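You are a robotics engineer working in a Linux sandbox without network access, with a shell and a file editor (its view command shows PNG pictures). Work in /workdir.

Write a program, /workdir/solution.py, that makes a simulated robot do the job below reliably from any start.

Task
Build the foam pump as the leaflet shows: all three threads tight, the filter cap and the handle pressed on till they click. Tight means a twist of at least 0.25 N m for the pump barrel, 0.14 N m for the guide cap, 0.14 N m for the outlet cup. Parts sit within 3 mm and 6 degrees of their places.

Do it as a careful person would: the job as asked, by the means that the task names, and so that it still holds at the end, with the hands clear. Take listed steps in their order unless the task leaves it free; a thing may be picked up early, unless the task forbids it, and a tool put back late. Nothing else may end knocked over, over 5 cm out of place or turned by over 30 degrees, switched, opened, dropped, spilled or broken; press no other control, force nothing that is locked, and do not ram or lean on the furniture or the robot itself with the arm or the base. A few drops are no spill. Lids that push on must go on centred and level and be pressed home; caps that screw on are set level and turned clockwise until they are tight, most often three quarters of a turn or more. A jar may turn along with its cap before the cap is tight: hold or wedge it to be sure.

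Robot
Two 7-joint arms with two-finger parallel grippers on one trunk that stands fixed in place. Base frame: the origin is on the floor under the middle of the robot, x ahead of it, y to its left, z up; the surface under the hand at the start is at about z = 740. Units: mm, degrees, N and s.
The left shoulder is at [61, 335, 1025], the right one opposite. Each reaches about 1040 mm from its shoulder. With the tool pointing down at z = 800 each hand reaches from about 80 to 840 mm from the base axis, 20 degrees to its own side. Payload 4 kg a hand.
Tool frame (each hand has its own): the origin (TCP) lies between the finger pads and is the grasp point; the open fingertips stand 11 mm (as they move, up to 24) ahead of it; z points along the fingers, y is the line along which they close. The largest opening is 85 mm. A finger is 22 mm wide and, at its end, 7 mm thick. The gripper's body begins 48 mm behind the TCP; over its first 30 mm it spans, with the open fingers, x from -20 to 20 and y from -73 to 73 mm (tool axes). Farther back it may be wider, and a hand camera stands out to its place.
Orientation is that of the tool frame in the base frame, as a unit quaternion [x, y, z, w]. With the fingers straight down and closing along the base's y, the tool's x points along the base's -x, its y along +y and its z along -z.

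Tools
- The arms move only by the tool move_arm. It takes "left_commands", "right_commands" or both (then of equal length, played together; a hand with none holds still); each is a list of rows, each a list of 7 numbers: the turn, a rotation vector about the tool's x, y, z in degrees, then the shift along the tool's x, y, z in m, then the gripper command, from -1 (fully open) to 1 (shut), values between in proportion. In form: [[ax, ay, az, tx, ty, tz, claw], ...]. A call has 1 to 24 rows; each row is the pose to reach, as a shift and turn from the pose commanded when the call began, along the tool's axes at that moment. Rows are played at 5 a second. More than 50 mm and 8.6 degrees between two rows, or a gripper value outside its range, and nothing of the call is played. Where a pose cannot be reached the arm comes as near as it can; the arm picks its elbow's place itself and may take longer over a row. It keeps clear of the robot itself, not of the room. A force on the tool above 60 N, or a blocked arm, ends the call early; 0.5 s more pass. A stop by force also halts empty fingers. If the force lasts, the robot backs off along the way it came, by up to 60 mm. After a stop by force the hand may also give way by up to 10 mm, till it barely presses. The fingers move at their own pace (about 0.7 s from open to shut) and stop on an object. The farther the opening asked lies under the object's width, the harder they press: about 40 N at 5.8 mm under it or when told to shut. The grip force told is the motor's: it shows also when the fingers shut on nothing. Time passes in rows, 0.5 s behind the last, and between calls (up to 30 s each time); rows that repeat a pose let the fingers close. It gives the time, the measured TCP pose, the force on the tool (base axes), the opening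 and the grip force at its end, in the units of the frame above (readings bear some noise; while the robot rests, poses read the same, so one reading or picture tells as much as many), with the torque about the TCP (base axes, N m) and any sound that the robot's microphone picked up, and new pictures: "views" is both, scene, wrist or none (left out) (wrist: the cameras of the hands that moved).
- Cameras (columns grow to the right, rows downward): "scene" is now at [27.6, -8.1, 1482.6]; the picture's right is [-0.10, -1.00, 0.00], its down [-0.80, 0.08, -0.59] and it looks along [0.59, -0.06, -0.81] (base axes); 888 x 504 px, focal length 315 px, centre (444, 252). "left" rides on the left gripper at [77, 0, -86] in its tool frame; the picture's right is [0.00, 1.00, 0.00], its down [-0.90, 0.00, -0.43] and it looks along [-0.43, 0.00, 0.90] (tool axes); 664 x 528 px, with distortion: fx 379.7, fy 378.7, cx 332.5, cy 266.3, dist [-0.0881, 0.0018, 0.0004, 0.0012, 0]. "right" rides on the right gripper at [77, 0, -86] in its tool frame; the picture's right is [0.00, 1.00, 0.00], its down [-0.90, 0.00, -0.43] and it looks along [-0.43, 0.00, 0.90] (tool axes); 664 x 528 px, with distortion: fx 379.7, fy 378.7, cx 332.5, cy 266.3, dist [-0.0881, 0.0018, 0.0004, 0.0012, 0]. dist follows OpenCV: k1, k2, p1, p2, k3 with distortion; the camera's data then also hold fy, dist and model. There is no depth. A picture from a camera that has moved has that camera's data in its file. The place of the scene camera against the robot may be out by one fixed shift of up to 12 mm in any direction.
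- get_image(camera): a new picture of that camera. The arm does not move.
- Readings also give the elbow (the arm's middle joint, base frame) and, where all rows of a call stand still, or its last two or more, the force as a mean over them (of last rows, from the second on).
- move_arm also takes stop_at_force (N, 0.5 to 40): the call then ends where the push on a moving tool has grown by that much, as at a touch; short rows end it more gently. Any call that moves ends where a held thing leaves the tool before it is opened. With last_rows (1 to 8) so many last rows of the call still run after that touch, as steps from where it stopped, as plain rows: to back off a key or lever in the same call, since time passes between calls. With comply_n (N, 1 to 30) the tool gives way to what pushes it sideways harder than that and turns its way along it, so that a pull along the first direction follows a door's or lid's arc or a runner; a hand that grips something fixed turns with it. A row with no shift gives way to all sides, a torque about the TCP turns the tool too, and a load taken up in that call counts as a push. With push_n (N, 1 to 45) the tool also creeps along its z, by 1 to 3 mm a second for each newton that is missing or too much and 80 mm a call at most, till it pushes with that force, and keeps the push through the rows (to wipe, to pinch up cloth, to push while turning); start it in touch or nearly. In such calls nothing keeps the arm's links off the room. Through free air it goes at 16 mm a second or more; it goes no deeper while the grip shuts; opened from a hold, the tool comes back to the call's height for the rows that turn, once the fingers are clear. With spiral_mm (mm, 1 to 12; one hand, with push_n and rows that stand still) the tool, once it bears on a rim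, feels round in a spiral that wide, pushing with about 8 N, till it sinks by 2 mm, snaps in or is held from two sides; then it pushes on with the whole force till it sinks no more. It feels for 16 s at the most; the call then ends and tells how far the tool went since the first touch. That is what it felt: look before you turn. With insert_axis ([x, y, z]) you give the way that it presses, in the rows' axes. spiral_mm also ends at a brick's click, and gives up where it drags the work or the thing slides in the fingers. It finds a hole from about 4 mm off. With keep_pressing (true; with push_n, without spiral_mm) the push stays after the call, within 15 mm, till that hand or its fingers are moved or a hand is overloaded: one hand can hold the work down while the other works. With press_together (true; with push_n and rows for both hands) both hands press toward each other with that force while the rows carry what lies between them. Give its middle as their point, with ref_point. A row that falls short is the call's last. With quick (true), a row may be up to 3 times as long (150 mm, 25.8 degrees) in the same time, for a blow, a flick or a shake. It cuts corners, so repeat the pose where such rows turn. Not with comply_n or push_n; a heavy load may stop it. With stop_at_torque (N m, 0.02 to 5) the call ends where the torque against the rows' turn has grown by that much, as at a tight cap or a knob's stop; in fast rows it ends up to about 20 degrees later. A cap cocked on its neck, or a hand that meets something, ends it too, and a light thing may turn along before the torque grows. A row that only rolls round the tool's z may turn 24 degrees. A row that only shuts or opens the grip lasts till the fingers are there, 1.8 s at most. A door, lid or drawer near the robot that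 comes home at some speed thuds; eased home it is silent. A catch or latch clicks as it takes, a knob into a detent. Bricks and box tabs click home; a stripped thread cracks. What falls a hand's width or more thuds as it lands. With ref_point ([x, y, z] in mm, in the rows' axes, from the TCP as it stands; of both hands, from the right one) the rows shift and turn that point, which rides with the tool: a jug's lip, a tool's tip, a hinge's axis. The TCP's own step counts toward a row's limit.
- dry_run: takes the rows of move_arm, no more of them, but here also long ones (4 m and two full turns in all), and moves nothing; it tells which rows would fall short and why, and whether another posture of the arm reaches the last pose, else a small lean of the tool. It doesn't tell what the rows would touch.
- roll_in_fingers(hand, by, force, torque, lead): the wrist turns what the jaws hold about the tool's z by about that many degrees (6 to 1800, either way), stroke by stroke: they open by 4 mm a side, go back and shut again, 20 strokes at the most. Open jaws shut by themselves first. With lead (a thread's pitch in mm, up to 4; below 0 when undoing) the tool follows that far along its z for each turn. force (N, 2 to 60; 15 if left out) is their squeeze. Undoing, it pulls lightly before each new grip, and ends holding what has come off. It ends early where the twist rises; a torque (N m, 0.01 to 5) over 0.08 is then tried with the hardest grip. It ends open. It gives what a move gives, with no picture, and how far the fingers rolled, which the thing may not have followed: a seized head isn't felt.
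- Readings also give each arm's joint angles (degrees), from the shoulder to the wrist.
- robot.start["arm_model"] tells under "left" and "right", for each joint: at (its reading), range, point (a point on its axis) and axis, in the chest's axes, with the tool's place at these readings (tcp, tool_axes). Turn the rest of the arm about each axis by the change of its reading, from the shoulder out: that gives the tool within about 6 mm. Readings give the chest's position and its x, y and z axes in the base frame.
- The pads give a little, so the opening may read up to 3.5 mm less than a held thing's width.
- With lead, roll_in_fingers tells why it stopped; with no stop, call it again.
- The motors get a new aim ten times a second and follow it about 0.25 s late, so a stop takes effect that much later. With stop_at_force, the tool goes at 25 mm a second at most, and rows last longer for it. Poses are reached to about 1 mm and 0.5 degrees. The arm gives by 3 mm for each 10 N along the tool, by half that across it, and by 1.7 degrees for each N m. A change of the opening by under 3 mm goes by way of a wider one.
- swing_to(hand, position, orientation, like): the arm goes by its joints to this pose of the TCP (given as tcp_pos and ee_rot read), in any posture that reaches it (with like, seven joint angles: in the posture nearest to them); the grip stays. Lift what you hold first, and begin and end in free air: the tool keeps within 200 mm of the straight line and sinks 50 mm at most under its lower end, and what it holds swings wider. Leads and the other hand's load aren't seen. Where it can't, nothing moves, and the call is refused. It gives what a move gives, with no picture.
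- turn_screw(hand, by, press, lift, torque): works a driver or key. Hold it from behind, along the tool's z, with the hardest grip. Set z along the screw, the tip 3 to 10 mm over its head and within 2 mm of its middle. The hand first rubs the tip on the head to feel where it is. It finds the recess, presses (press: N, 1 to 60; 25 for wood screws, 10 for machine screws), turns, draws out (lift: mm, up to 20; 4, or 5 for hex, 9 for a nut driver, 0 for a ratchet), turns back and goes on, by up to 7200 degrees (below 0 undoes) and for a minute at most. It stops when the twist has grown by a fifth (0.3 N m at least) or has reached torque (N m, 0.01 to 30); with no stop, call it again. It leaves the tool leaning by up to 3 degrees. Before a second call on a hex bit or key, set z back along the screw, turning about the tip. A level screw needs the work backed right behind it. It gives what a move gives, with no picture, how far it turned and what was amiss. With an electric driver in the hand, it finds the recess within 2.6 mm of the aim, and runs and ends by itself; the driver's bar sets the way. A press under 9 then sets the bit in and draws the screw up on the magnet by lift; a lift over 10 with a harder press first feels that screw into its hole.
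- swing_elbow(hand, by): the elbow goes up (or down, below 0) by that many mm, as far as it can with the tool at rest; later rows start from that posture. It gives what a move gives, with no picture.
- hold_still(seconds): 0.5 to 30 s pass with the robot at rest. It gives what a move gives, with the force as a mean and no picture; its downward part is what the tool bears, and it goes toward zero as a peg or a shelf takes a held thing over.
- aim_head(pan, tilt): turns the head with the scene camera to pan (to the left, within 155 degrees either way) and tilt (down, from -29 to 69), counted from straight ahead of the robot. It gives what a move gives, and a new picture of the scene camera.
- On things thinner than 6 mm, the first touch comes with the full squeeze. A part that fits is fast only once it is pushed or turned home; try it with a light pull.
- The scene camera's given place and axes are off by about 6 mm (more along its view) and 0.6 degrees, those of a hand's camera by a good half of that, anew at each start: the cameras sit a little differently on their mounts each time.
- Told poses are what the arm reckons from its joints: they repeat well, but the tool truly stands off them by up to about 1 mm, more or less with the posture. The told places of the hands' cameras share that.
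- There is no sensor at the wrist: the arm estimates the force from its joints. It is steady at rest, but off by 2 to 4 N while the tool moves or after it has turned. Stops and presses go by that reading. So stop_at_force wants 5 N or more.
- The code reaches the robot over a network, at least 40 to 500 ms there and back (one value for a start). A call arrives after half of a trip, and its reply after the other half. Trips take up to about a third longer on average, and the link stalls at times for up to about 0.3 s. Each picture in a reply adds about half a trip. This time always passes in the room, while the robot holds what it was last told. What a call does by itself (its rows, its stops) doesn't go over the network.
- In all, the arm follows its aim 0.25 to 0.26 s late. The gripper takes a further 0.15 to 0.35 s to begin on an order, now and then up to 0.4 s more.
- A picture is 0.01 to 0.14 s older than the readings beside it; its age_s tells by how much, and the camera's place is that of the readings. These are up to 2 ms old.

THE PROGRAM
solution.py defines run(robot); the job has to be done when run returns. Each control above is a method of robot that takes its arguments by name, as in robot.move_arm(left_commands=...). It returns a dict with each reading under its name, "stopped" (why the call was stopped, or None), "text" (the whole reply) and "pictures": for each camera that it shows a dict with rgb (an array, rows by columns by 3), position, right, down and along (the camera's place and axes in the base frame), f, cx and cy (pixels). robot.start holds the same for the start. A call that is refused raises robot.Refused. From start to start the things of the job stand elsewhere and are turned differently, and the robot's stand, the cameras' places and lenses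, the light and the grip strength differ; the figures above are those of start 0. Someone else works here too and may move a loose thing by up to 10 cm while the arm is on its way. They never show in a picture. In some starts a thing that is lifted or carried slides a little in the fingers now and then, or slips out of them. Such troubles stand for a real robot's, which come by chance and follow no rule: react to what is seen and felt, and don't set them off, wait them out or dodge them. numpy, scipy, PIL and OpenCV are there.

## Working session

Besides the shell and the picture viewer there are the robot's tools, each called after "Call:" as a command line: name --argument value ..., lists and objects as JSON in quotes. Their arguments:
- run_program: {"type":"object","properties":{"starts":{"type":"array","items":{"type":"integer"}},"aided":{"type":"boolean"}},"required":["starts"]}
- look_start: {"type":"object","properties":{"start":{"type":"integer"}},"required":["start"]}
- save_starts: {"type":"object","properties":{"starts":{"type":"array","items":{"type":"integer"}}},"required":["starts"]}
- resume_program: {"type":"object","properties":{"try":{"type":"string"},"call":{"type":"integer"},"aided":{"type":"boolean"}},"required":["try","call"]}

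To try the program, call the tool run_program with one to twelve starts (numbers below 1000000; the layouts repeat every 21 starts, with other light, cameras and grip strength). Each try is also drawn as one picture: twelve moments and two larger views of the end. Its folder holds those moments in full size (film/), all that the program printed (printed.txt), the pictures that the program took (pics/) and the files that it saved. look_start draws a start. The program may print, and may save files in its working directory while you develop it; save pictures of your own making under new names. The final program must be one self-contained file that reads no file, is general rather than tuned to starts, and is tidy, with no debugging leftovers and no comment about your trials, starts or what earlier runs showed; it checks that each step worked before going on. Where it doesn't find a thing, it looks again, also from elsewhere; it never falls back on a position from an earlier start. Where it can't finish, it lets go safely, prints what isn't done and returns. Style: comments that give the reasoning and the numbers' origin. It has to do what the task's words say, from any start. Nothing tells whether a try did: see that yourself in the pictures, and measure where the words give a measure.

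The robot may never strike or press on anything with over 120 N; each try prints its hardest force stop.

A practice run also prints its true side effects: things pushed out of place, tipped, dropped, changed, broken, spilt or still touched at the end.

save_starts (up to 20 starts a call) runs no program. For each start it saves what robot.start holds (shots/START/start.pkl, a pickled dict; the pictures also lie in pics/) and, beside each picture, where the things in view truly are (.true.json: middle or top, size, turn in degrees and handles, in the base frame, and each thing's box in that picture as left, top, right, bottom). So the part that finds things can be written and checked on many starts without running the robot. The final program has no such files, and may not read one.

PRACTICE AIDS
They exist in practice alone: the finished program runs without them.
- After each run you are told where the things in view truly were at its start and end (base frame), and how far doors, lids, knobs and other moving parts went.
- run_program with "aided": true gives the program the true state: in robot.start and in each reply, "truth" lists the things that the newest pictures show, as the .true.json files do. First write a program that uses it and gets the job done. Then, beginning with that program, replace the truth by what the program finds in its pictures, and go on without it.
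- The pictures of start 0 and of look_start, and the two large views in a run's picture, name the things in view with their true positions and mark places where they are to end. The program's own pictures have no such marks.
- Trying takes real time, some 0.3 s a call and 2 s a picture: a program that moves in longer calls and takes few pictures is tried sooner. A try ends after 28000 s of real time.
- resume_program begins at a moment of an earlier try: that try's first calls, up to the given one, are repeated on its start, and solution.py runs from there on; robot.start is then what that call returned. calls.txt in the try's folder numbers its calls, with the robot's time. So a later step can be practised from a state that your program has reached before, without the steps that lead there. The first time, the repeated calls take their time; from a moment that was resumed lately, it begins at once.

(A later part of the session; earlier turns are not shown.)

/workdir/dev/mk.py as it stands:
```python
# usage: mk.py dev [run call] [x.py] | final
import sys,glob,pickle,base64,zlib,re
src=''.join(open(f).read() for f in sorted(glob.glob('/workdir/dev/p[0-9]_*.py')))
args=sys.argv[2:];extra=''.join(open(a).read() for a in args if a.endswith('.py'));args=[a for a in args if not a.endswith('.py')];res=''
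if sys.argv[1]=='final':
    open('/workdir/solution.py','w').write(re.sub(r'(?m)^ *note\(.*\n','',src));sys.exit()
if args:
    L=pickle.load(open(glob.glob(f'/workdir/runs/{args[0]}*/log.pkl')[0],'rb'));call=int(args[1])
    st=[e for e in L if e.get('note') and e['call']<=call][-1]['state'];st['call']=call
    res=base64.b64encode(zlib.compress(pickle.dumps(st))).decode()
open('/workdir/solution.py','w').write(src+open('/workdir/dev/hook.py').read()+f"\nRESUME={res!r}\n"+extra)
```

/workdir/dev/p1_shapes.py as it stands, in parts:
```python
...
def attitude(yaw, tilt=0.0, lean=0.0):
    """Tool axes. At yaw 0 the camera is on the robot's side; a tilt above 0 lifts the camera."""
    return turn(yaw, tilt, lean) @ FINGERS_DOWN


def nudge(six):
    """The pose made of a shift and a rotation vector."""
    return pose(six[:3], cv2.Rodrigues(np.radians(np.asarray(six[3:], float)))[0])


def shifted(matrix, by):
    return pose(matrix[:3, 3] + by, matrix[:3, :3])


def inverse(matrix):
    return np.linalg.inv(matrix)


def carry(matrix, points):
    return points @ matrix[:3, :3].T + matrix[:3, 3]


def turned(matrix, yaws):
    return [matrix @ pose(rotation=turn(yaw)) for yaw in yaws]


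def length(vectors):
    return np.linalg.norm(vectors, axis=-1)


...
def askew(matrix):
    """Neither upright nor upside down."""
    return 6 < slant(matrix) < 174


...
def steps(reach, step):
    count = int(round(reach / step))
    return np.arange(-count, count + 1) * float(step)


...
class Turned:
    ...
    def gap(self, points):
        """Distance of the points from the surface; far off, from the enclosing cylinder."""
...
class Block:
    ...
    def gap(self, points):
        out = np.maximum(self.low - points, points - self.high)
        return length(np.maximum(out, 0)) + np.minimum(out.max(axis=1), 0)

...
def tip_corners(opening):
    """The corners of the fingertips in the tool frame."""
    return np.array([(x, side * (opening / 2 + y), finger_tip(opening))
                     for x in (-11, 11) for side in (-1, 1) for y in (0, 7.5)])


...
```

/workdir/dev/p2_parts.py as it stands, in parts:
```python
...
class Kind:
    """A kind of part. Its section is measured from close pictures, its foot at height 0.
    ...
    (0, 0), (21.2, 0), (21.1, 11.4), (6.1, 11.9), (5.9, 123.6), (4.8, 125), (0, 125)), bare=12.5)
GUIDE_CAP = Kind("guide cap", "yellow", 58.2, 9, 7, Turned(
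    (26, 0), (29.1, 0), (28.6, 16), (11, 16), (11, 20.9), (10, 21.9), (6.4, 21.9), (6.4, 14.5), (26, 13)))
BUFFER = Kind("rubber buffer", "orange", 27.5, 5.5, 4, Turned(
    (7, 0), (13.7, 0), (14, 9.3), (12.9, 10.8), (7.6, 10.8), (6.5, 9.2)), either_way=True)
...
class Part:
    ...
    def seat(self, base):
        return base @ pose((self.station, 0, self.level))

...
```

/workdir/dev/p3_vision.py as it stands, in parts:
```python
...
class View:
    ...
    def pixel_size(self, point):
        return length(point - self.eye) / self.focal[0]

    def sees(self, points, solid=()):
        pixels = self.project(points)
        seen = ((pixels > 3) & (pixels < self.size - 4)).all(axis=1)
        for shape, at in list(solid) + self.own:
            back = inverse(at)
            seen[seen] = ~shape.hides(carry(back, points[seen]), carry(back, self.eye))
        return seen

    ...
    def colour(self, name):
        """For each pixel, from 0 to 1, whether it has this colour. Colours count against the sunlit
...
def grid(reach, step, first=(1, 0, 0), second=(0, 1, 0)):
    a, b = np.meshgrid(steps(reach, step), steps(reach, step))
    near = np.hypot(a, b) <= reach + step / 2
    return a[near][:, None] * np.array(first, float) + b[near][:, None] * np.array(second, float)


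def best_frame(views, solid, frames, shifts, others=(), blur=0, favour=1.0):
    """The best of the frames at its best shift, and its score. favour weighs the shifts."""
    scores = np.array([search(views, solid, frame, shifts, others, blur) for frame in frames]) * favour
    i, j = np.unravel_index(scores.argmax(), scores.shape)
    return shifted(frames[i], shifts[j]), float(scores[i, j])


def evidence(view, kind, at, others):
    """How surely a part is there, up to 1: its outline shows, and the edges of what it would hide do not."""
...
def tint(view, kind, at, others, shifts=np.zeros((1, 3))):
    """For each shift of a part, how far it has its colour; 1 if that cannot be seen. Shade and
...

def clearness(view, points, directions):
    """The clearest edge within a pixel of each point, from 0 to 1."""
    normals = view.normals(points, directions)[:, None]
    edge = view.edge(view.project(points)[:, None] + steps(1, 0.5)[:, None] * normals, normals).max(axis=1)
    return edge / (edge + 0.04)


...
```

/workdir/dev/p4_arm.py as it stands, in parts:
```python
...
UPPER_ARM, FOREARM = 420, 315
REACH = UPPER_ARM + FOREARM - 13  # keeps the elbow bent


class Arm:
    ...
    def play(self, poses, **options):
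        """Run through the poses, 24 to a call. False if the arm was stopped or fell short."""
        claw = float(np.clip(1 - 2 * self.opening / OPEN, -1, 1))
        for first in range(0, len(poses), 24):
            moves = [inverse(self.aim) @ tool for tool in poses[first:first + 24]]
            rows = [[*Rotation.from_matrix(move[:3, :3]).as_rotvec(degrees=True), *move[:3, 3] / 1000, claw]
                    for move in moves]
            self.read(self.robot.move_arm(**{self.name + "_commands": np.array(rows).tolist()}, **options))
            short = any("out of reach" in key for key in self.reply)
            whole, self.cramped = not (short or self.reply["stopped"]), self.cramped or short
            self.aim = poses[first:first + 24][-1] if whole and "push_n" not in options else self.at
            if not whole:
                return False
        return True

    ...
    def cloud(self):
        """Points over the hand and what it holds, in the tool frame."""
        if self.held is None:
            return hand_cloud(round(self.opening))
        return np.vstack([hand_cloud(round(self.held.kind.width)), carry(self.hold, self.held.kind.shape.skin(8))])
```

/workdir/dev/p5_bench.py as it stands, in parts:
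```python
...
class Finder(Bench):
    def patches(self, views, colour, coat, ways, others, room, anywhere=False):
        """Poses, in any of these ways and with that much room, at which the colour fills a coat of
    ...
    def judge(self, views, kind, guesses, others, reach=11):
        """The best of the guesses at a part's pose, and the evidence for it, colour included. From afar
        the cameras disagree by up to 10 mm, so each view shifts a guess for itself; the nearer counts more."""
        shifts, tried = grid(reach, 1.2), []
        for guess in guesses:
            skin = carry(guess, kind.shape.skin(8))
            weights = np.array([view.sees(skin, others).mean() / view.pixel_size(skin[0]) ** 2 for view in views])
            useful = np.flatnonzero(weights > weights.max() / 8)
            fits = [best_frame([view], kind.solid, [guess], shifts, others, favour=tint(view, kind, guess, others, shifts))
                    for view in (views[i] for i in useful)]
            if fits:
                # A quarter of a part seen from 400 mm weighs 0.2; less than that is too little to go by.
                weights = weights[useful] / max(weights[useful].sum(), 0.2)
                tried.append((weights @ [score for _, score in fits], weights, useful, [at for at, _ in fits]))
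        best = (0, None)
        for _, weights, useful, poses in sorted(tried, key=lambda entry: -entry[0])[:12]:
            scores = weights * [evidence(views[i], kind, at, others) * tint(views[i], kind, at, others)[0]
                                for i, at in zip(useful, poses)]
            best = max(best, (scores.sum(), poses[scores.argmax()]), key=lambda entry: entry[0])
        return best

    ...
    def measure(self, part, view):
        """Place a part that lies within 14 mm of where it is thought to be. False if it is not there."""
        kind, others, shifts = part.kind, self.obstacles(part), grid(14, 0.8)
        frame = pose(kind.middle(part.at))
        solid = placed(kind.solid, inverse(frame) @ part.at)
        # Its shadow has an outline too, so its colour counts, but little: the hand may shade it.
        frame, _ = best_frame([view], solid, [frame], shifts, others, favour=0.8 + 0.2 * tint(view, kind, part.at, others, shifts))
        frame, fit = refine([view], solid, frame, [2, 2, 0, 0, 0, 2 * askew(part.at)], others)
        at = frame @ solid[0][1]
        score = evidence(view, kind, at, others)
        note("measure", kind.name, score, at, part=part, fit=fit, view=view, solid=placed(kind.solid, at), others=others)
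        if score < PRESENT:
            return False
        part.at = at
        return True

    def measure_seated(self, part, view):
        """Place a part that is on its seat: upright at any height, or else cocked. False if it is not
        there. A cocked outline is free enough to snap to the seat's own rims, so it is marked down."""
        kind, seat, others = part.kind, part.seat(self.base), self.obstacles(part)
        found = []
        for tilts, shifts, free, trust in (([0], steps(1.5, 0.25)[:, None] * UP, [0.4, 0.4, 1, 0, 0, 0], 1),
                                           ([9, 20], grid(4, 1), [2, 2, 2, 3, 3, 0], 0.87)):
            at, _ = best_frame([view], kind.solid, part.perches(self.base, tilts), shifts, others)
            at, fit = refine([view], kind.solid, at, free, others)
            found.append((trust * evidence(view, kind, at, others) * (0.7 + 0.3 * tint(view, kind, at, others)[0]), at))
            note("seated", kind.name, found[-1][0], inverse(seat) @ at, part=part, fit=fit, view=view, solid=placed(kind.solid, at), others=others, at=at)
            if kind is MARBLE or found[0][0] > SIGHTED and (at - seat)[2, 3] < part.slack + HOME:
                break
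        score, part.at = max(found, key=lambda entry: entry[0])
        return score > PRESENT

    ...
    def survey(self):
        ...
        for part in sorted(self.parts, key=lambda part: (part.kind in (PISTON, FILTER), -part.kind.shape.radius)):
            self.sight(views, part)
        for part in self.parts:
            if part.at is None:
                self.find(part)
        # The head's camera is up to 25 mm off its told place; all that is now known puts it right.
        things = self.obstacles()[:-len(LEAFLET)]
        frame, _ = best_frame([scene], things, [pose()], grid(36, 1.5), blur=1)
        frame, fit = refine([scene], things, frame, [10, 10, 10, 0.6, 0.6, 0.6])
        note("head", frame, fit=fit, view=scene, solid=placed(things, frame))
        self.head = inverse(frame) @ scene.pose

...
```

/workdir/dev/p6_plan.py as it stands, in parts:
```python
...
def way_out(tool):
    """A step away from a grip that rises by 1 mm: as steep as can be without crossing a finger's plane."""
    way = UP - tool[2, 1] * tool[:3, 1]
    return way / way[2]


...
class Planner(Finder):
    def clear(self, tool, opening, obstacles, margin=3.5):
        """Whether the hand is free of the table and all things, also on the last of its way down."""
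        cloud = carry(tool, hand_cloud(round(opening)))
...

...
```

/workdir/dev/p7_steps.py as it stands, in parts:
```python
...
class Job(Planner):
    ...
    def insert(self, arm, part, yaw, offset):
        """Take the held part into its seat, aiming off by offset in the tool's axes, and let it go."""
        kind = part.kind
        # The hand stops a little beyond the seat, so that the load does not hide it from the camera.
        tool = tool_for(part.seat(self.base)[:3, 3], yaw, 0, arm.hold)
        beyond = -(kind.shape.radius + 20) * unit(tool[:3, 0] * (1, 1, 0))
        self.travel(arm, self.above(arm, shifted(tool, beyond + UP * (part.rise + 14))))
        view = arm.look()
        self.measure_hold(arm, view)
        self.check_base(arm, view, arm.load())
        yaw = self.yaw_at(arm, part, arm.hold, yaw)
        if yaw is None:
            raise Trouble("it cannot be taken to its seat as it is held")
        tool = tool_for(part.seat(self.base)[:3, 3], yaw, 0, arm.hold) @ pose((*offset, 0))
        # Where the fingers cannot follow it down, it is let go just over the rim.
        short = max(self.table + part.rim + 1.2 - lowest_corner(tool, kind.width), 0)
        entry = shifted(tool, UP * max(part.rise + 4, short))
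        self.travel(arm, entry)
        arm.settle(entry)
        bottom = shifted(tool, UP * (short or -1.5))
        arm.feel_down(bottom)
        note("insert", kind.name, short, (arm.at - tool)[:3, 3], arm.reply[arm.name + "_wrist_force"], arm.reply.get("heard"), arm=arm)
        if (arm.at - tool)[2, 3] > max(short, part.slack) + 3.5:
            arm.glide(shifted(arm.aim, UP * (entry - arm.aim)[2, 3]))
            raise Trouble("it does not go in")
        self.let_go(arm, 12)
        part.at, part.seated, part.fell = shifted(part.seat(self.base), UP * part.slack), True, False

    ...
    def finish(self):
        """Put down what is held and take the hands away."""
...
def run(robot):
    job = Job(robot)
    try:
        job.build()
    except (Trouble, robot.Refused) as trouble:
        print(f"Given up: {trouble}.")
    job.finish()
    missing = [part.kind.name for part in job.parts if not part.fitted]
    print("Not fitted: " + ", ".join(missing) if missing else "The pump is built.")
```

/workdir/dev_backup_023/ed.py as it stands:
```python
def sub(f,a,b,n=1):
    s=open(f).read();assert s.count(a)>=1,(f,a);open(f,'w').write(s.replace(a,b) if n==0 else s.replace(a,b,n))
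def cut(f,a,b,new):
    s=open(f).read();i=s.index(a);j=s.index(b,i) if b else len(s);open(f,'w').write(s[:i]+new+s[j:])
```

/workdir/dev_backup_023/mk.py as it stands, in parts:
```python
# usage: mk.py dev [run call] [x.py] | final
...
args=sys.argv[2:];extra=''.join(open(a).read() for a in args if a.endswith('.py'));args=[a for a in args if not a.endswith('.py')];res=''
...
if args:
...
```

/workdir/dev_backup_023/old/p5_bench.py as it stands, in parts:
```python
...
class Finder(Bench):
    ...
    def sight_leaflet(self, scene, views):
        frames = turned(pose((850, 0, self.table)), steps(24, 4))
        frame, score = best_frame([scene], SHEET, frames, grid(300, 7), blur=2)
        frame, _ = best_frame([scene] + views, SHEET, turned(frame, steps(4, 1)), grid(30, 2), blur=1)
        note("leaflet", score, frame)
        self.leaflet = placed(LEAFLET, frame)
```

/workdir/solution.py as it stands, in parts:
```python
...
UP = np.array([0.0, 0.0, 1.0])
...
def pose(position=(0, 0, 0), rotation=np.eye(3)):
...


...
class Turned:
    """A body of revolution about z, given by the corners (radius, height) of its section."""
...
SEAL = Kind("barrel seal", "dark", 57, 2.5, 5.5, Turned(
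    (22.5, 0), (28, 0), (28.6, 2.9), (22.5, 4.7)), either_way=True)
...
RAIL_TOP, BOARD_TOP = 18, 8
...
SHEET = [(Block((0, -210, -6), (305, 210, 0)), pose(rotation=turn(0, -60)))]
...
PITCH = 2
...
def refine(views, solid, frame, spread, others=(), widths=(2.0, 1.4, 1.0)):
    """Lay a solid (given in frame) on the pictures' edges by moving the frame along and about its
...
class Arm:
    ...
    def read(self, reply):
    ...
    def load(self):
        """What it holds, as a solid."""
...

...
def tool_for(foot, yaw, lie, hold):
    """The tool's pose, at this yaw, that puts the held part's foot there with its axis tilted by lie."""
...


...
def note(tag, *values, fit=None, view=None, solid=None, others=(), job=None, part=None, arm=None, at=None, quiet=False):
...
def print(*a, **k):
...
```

View /tmp/m.png

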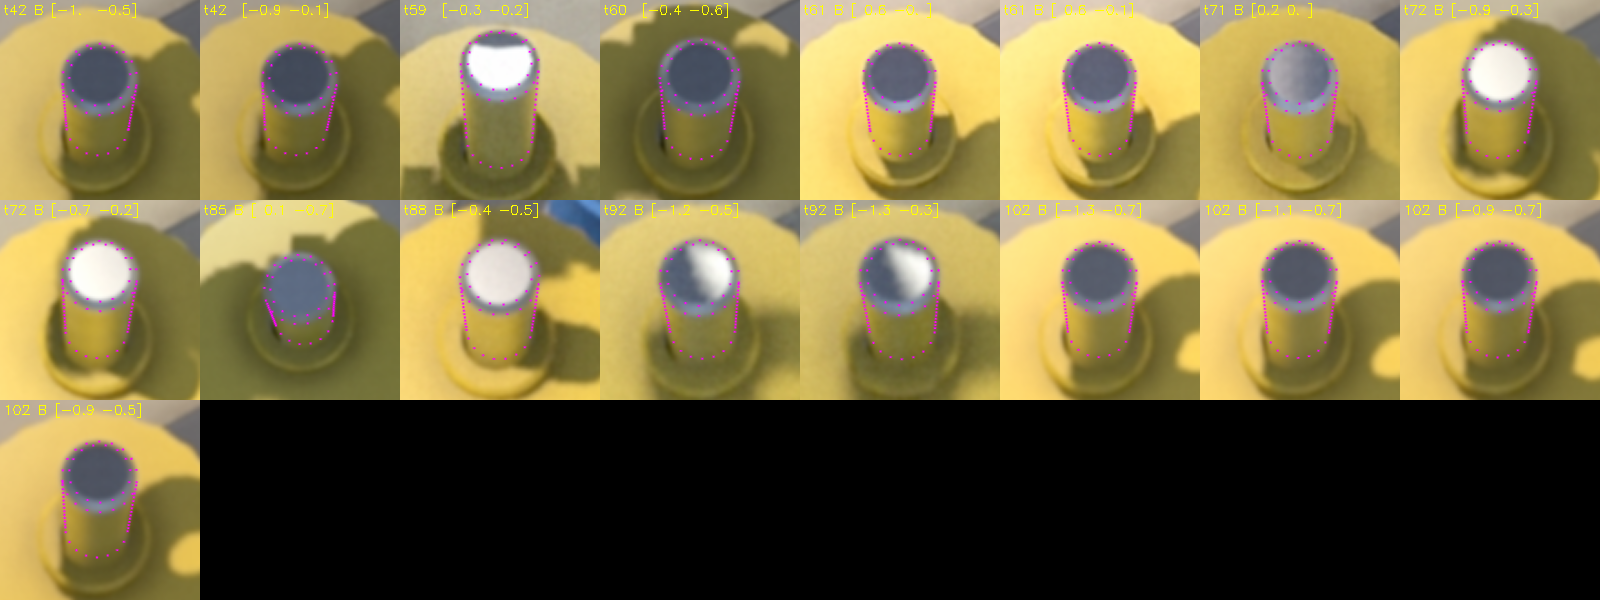

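```bash
cd /workdir/dev; cat > /tmp/e.py <<'E'
from ed import *
sub('p2_parts.py','''GUIDE_CAP = Kind(''','''ROD_END = [(Turned((0, 0), (5.9, 0), (5.9, 28.6), (4.8, 30), (0, 30)), pose(-30 * UP))]  # the piston's, from its tip
GUIDE_CAP = Kind(''')
sub('p7_steps.py','''        tool = tool_for(part.seat(self.base)[:3, 3], yaw, 0, arm.hold) @ pose((*offset, 0))
''','''        foot = part.seat(self.base)[:3, 3]
        if kind is BUFFER:
            # It has the least play of all, and the rod's tip can stand 1 mm off the base's axis.
            tip, _ = refine([view], ROD_END, pose(foot + UP * part.rise), [1, 1, 0, 0, 0, 0], arm.load(), (2.5, 1.5, 1))
            note("tip", tip[:2, 3] - foot[:2])
            foot = tip[:3, 3] - UP * part.rise
        tool = tool_for(foot, yaw, 0, arm.hold) @ pose((*offset, 0))
''')
E
python3 - < /tmp/e.py; python3 mk.py final; cat > lint.py <<'E'
import ast,re,collections
src=open('/workdir/solution.py').read();T=ast.parse(src)
for f in ast.walk(T):
    if isinstance(f,ast.FunctionDef):
        st=collections.Counter(n.id for n in ast.walk(f) if isinstance(n,ast.Name) and isinstance(n.ctx,ast.Store));ld={n.id for n in ast.walk(f) if isinstance(n,ast.Name) and isinstance(n.ctx,ast.Load)}
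        u=[k for k in list(st)+[a.arg for a in f.args.args] if k not in ld and k not in('_','self')]
        if u: print('unused in',f.name,f.lineno,u)
names=[n.name for n in ast.walk(T) if isinstance(n,(ast.FunctionDef,ast.ClassDef))]+[t.id for n in T.body if isinstance(n,ast.Assign) for t in ast.walk(n) if isinstance(t,ast.Name) and isinstance(t.ctx,ast.Store)]+[a.name.split('.')[0] for n in T.body if isinstance(n,(ast.Import,ast.ImportFrom)) for a in n.names]
names+=[n.attr for n in ast.walk(T) if isinstance(n,ast.Attribute) and isinstance(n.ctx,ast.Store)]
print('once:',[n for n in set(names) if len(re.findall(r'\b'+n+r'\b',src))<2])
print('long:',[(i+1,len(l)) for i,l in enumerate(src.split('\n')) if len(l)>120],len(src.split('\n')))
E
python3 lint.py
```

```text
unused in attitudes 194 ['most']
unused in edges 208 ['eye']
unused in sight_base 1037 ['score']
unused in measure 1138 ['fit']
unused in measure_seated 1153 ['fit']
unused in survey 1203 ['fit']
once: ['run', 'numpy']
long: [(253, 122), (707, 122), (796, 121), (830, 121), (841, 121), (851, 127), (990, 123), (1025, 131), (1030, 128), (1042, 132), (1125, 121), (1144, 131), (1198, 123), (1241, 125), (1290, 121), (1303, 127), (1316, 131), (1360, 121)] 1748
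```

```bash
cd /workdir/dev; for n in 253 707 796 830 841 851 990 1025 1030 1042 1125 1144 1198 1241 1290 1303 1316 1360; do sed -n "${n}p" ../solution.py; done
```

```text
    return np.min([np.full(len(points), np.inf)] + [shape.gap(carry(inverse(at), points)) for shape, at in solid], axis=0)
    scores = sum(view.on_edges(points[::4], directions[::4], -shifts @ told[:3, :3].T, 1.5, faint=0.06) for view in views)
        return [pose(start[:3, 3] + t * shift, attitude(*(first + t * change))) for t in np.arange(1, count + 1) / count]
        self.aim = self.aim @ nudge(share * np.r_[off[:3, 3], Rotation.from_matrix(off[:3, :3]).as_rotvec(degrees=True)])
        self.read(self.robot.swing_to(hand=self.name, position=tool[:3, 3].tolist(), like=[-15, 10, -35, 83, 6, 90, 150],
        self.read(self.robot.roll_in_fingers(hand=self.name, by=by, force=15, torque=torque, lead=PITCH if by > 0 else -PITCH))
            fits = [best_frame([view], kind.solid, [guess], shifts, others, favour=tint(view, kind, guess, others, shifts))
        score, at = self.judge(views, SEAL, self.patches(views, SEAL.colour, SEAL.coat, [pose(UP * RAIL_TOP)], others, 25), others)
        view = min(views, key=lambda view: view.pixel_size(at[:3, 3]) / (view.sees(carry(at, SEAL.coat), others).mean() + 0.01))
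            centres = [best_frame([view], station, [pose((*guess[:2, 3], self.table))], grid(30, 1.5), others) for guess in guesses]
            scores = [evidence(view, kind, at, others) * (0.7 + 0.3 * tint(view, kind, at, others)[0]) for view in views]
        frame, _ = best_frame([view], solid, [frame], shifts, others, favour=0.8 + 0.2 * tint(view, kind, part.at, others, shifts))
            scores = [evidence(view, kind, at, others) * tint(view, kind, at, others)[0] for view, at in zip(views, poses)]
            frame, score = best_frame([scene], SHEET, turned(pose((850, 0, self.table)), steps(24, 4)), grid(300, 7), blur=2)
        return cloud[:, 2].min() > self.table and gap(obstacles, np.vstack([cloud, cloud + 25 * way_out(tool)])) > margin
                    alike = sum(plan.arm is arm and np.trace(plan.tool[:3, :3].T @ tool[:3, :3]) > 2.8 for plan in part.failed)
        tips = np.array([carry(tool, np.r_[tip_corners(width), tip_corners(width + grasp.room)]) for tool in tools]).reshape(-1, 3)
        way = length(places - part.at[:3, 3]) + 1.2 * length(places - self.base[:3, 3]) - 4 * np.minimum(bare, room + 60)
```

```bash
cd /workdir/dev; mkdir -p /workdir/dev_backup_026 && cp p[0-9]_*.py /workdir/dev_backup_026/; cat > /tmp/e.py <<'E'
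from ed import *
sub('p1_shapes.py','''    return np.min([np.full(len(points), np.inf)] + [shape.gap(carry(inverse(at), points)) for shape, at in solid], axis=0)
''','''    each = [shape.gap(carry(inverse(at), points)) for shape, at in solid]
    return np.min([np.full(len(points), np.inf)] + each, axis=0)
''')
sub('p1_shapes.py','''def shifted(matrix, by):''','''def as_six(matrix):
    """A pose's shift and rotation vector."""
    return np.r_[matrix[:3, 3], Rotation.from_matrix(matrix[:3, :3]).as_rotvec(degrees=True)]


def shifted(matrix, by):''')
sub('p3_vision.py','''1.5, faint=0.06) for view in views)''','''1.5, faint=0.06)
                 for view in views)''')
sub('p4_arm.py','''        return [pose(start[:3, 3] + t * shift, attitude(*(first + t * change))) for t in np.arange(1, count + 1) / count]
''','''        shares = np.arange(1, count + 1) / count
        return [pose(start[:3, 3] + share * shift, attitude(*(first + share * change))) for share in shares]
''')
sub('p4_arm.py','''            moves = [inverse(self.aim) @ tool for tool in poses[first:first + 24]]
            rows = [[*Rotation.from_matrix(move[:3, :3]).as_rotvec(degrees=True), *move[:3, 3] / 1000, claw]
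                    for move in moves]
''','''            moves = [as_six(inverse(self.aim) @ tool) for tool in poses[first:first + 24]]
            rows = [[*move[3:], *move[:3] / 1000, claw] for move in moves]
''')
sub('p4_arm.py','''nudge(share * np.r_[off[:3, 3], Rotation.from_matrix(off[:3, :3]).as_rotvec(degrees=True)])''','''nudge(share * as_six(off))''')
sub('p4_arm.py','''position=tool[:3, 3].tolist(), like=[-15, 10, -35, 83, 6, 90, 150],''','''position=tool[:3, 3].tolist(), like=USUAL_JOINTS,''')
sub('p4_arm.py','''  # keeps the elbow bent
''','''  # keeps the elbow bent
USUAL_JOINTS = [-15, 10, -35, 83, 6, 90, 150]  # about the joint angles that the arms have at rest
''')
sub('p4_arm.py','''        self.read(self.robot.roll_in_fingers(hand=self.name, by=by, force=15, torque=torque, lead=PITCH if by > 0 else -PITCH))
''','''        lead = PITCH if by > 0 else -PITCH
        self.read(self.robot.roll_in_fingers(hand=self.name, by=by, force=15, torque=torque, lead=lead))
''')
f='p5_bench.py'
sub(f,'''            fits = [best_frame([view], kind.solid, [guess], shifts, others, favour=tint(view, kind, guess, others, shifts))
                    for view in (views[i] for i in useful)]
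''','''            fits = [best_frame([views[i]], kind.solid, [guess], shifts, others,
                               favour=tint(views[i], kind, guess, others, shifts)) for i in useful]
''')
sub(f,'''        score, at = self.judge(views, SEAL, self.patches(views, SEAL.colour, SEAL.coat, [pose(UP * RAIL_TOP)], others, 25), others)
''','''        guesses = self.patches(views, SEAL.colour, SEAL.coat, [pose(UP * RAIL_TOP)], others, 25)
        score, at = self.judge(views, SEAL, guesses, others)
''')
sub(f,'''        view = min(views, key=lambda view: view.pixel_size(at[:3, 3]) / (view.sees(carry(at, SEAL.coat), others).mean() + 0.01))
''','''        coat = carry(at, SEAL.coat)
        view = max(views, key=lambda view: (view.sees(coat, others).mean() + 0.01) / view.pixel_size(at[:3, 3]))
''')
sub(f,'''grid(30, 1.5), others) for guess in guesses]
            for centre, score in''','''grid(30, 1.5), others)
                       for guess in guesses]
            for centre, _ in''')
sub(f,'''            scores = [evidence(view, kind, at, others) * (0.7 + 0.3 * tint(view, kind, at, others)[0]) for view in views]
''','''            scores = [belief(view, kind, at, others, colour=0.3) for view in views]
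''')
sub(f,'''            scores = weights * [evidence(views[i], kind, at, others) * tint(views[i], kind, at, others)[0]
                                for i, at in zip(useful, poses)]
''','''            scores = weights * [belief(views[i], kind, at, others) for i, at in zip(useful, poses)]
''')
sub(f,'''trust * evidence(view, kind, at, others) * (0.7 + 0.3 * tint(view, kind, at, others)[0]), at))''','''trust * belief(view, kind, at, others, colour=0.3), at))''')
sub(f,'''[evidence(view, kind, at, others) * tint(view, kind, at, others)[0] for view, at in zip(views, poses)]''','''[belief(view, kind, at, others) for view, at in zip(views, poses)]''')
sub('p3_vision.py','''def clearness(view''','''def belief(view, kind, at, others, colour=1.0):
    """The evidence for a part, of which this share depends on its having the right colour."""
    return evidence(view, kind, at, others) * (1 - colour + colour * tint(view, kind, at, others)[0])


def clearness(view''')
sub(f,'''        frame, _ = best_frame([view], solid, [frame], shifts, others, favour=0.8 + 0.2 * tint(view, kind, part.at, others, shifts))
        frame, fit = refine([view], solid, frame, [2, 2, 0, 0, 0, 2 * askew(part.at)], others)
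''','''        favour = 0.8 + 0.2 * tint(view, kind, part.at, others, shifts)
        frame, _ = best_frame([view], solid, [frame], shifts, others, favour=favour)
        frame, _ = refine([view], solid, frame, [2, 2, 0, 0, 0, 2 * askew(part.at)], others)
''')
sub(f,'note("measure", kind.name, score, at, part=part, fit=fit,','note("measure", kind.name, score, at, part=part, fit=score,')
sub(f,'''            at, fit = refine([view], kind.solid, at, free, others)''','''            at, _ = refine([view], kind.solid, at, free, others)''')
sub(f,'inverse(seat) @ at, part=part, fit=fit,','inverse(seat) @ at, part=part, fit=found[-1][0],')
sub(f,'''        frame, fit = refine([scene], things,''','''        frame, _ = refine([scene], things,''')
sub(f,'note("head", frame, fit=fit,','note("head", frame, fit=_,')
sub(f,'''            frame, score = best_frame([scene], SHEET, turned(pose((850, 0, self.table)), steps(24, 4)), grid(300, 7), blur=2)
''','''            frames = turned(pose((850, 0, self.table)), steps(24, 4))
            frame, score = best_frame([scene], SHEET, frames, grid(300, 7), blur=2)
''')
f='p6_plan.py'
sub(f,'''        return cloud[:, 2].min() > self.table and gap(obstacles, np.vstack([cloud, cloud + 25 * way_out(tool)])) > margin
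''','''        swept = np.vstack([cloud, cloud + 25 * way_out(tool)])
        return cloud[:, 2].min() > self.table and gap(obstacles, swept) > margin
''')
sub(f,'''                    alike = sum(plan.arm is arm and np.trace(plan.tool[:3, :3].T @ tool[:3, :3]) > 2.8 for plan in part.failed)
''','''                    alike = sum(plan.arm is arm and length(as_six(inverse(plan.tool) @ tool)[3:]) < 26
                                for plan in part.failed)
''')
sub(f,'''        tips = np.array([carry(tool, np.r_[tip_corners(width), tip_corners(width + grasp.room)]) for tool in tools]).reshape(-1, 3)
''','''        corners = np.vstack([tip_corners(width), tip_corners(width + grasp.room)])
        tips = np.array([carry(tool, corners) for tool in tools]).reshape(-1, 3)
''')
sub(f,'''        way = length(places - part.at[:3, 3]) + 1.2 * length(places - self.base[:3, 3]) - 4 * np.minimum(bare, room + 60)
        return [places[i] for i in way.argsort() if bare[i] > room]
''','''        way = length(places - part.at[:3, 3]) + 1.2 * length(places - self.base[:3, 3])
        cost = way - 4 * np.minimum(bare, room + 60)
        return [places[i] for i in cost.argsort() if bare[i] > room]
''')
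f='p7_steps.py'
sub(f,'''    except (Trouble, robot.Refused) as trouble:
        print(f"Given up: {trouble}.")
    job.finish()
''','''    except Exception as trouble:
        # Whatever it was, the hands still have to let go and get clear.
        print(f"Given up: {trouble}.")
    job.finish()
''')
E
python3 - < /tmp/e.py; python3 mk.py final; python3 lint.py; python3 -c "
import sys;sys.path.insert(0,'/workdir');import solution"; rm -rf /workdir/__pycache__; grep -n -i "note(\|debug\|trial\|start [0-9]\|earlier\|run [0-9]" ../solution.py; cat h3.py | head -30
```

```text
unused in attitudes 199 ['most']
unused in edges 213 ['eye']
once: ['numpy', 'run']
long: [] 1771
631:        def misfit(trial):
632:            return np.concatenate([((view.project(carry(frame @ nudge(trial), points)) - pixels) * normals).sum(axis=1)
726:        def misfit(trial):
727:            lens.pose = told @ nudge(trial)
# replay a log's replies through the program (as far as the calls stay the same): memory and time
exec(open('/workdir/dev/t_common.py').read())
import resource
L=[e for e in pickle.load(open(glob.glob(f'/workdir/runs/{sys.argv[1]}*/log.pkl')[0],'rb')) if 'reply' in e][:int(sys.argv[2])]
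def dec(r): return {**r,'pictures':{k:{**p,'rgb':cv2.imdecode(p['rgb'],1)} for k,p in r['pictures'].items()}}
class Rep:
    Refused=ZeroDivisionError;i=0;peak=0
    start=dec(L[0]['reply'])
    def __getattr__(s,n):
        def call(**k):
            s.i+=1
            pk=resource.getrusage(0).ru_maxrss//1024
            if pk>s.peak+10 or s.i%25==0: print(s.i,n,'rss',rss(),'peak',pk,f'cpu {time.process_time():.0f}');s.peak=pk
            if s.i>=len(L) or L[s.i]['name']!=n: print('end',s.i,rss(),pk,round(time.process_time()));os._exit(0)
            return dec(L[s.i]['reply'])
        return call
sys.stdout.reconfigure(line_buffering=True);run(Rep())
```

```bash
cd /workdir/dev; sed -i 's/misfit(trial)/misfit(six)/; s/nudge(trial)/nudge(six)/' p3_vision.py; python3 mk.py final; python3 lint.py; timeout 500 python3 h3.py 026_start104 400 | tail -5; cp ../solution.py old/final_v2.py
```

```text
unused in attitudes 199 ['most']
unused in edges 213 ['eye']
once: ['numpy', 'run']
long: [] 1771
225 move_arm rss 266 peak 379 cpu 54
250 move_arm rss 266 peak 379 cpu 56
275 move_arm rss 266 peak 379 cpu 58
rubber buffer: it does not go in
Given up: 'left'.
Traceback (most recent call last):
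  File "/workdir/dev/h3.py", line 18, in <module>
    sys.stdout.reconfigure(line_buffering=True);run(Rep())
                                                ~~~^^^^^^^
  File "/workdir/dev/p7_steps.py", line 349, in run
    job.finish()
    ~~~~~~~~~~^^
  File "/workdir/dev/p7_steps.py", line 335, in finish
    self.put_away(arm)
    ~~~~~~~~~~~~~^^^^^
  File "/workdir/dev/p7_steps.py", line 169, in put_away
    return self.set_down(arm, part, place, yaw, 0)
           ~~~~~~~~~~~~~^^^^^^^^^^^^^^^^^^^^^^^^^^
  File "/workdir/dev/p7_steps.py", line 120, in set_down
    self.measure_hold(arm, arm.look())
                           ~~~~~~~~^^
  File "/workdir/dev/p4_arm.py", line 140, in look
    return View(self.reply["pictures"][self.name], self.at @ self.camera, placed(hand_solid(self.width), self.at))
                ~~~~~~~~~~~~~~~~~~~~~~^^^^^^^^^^^
KeyError: 'left'
```

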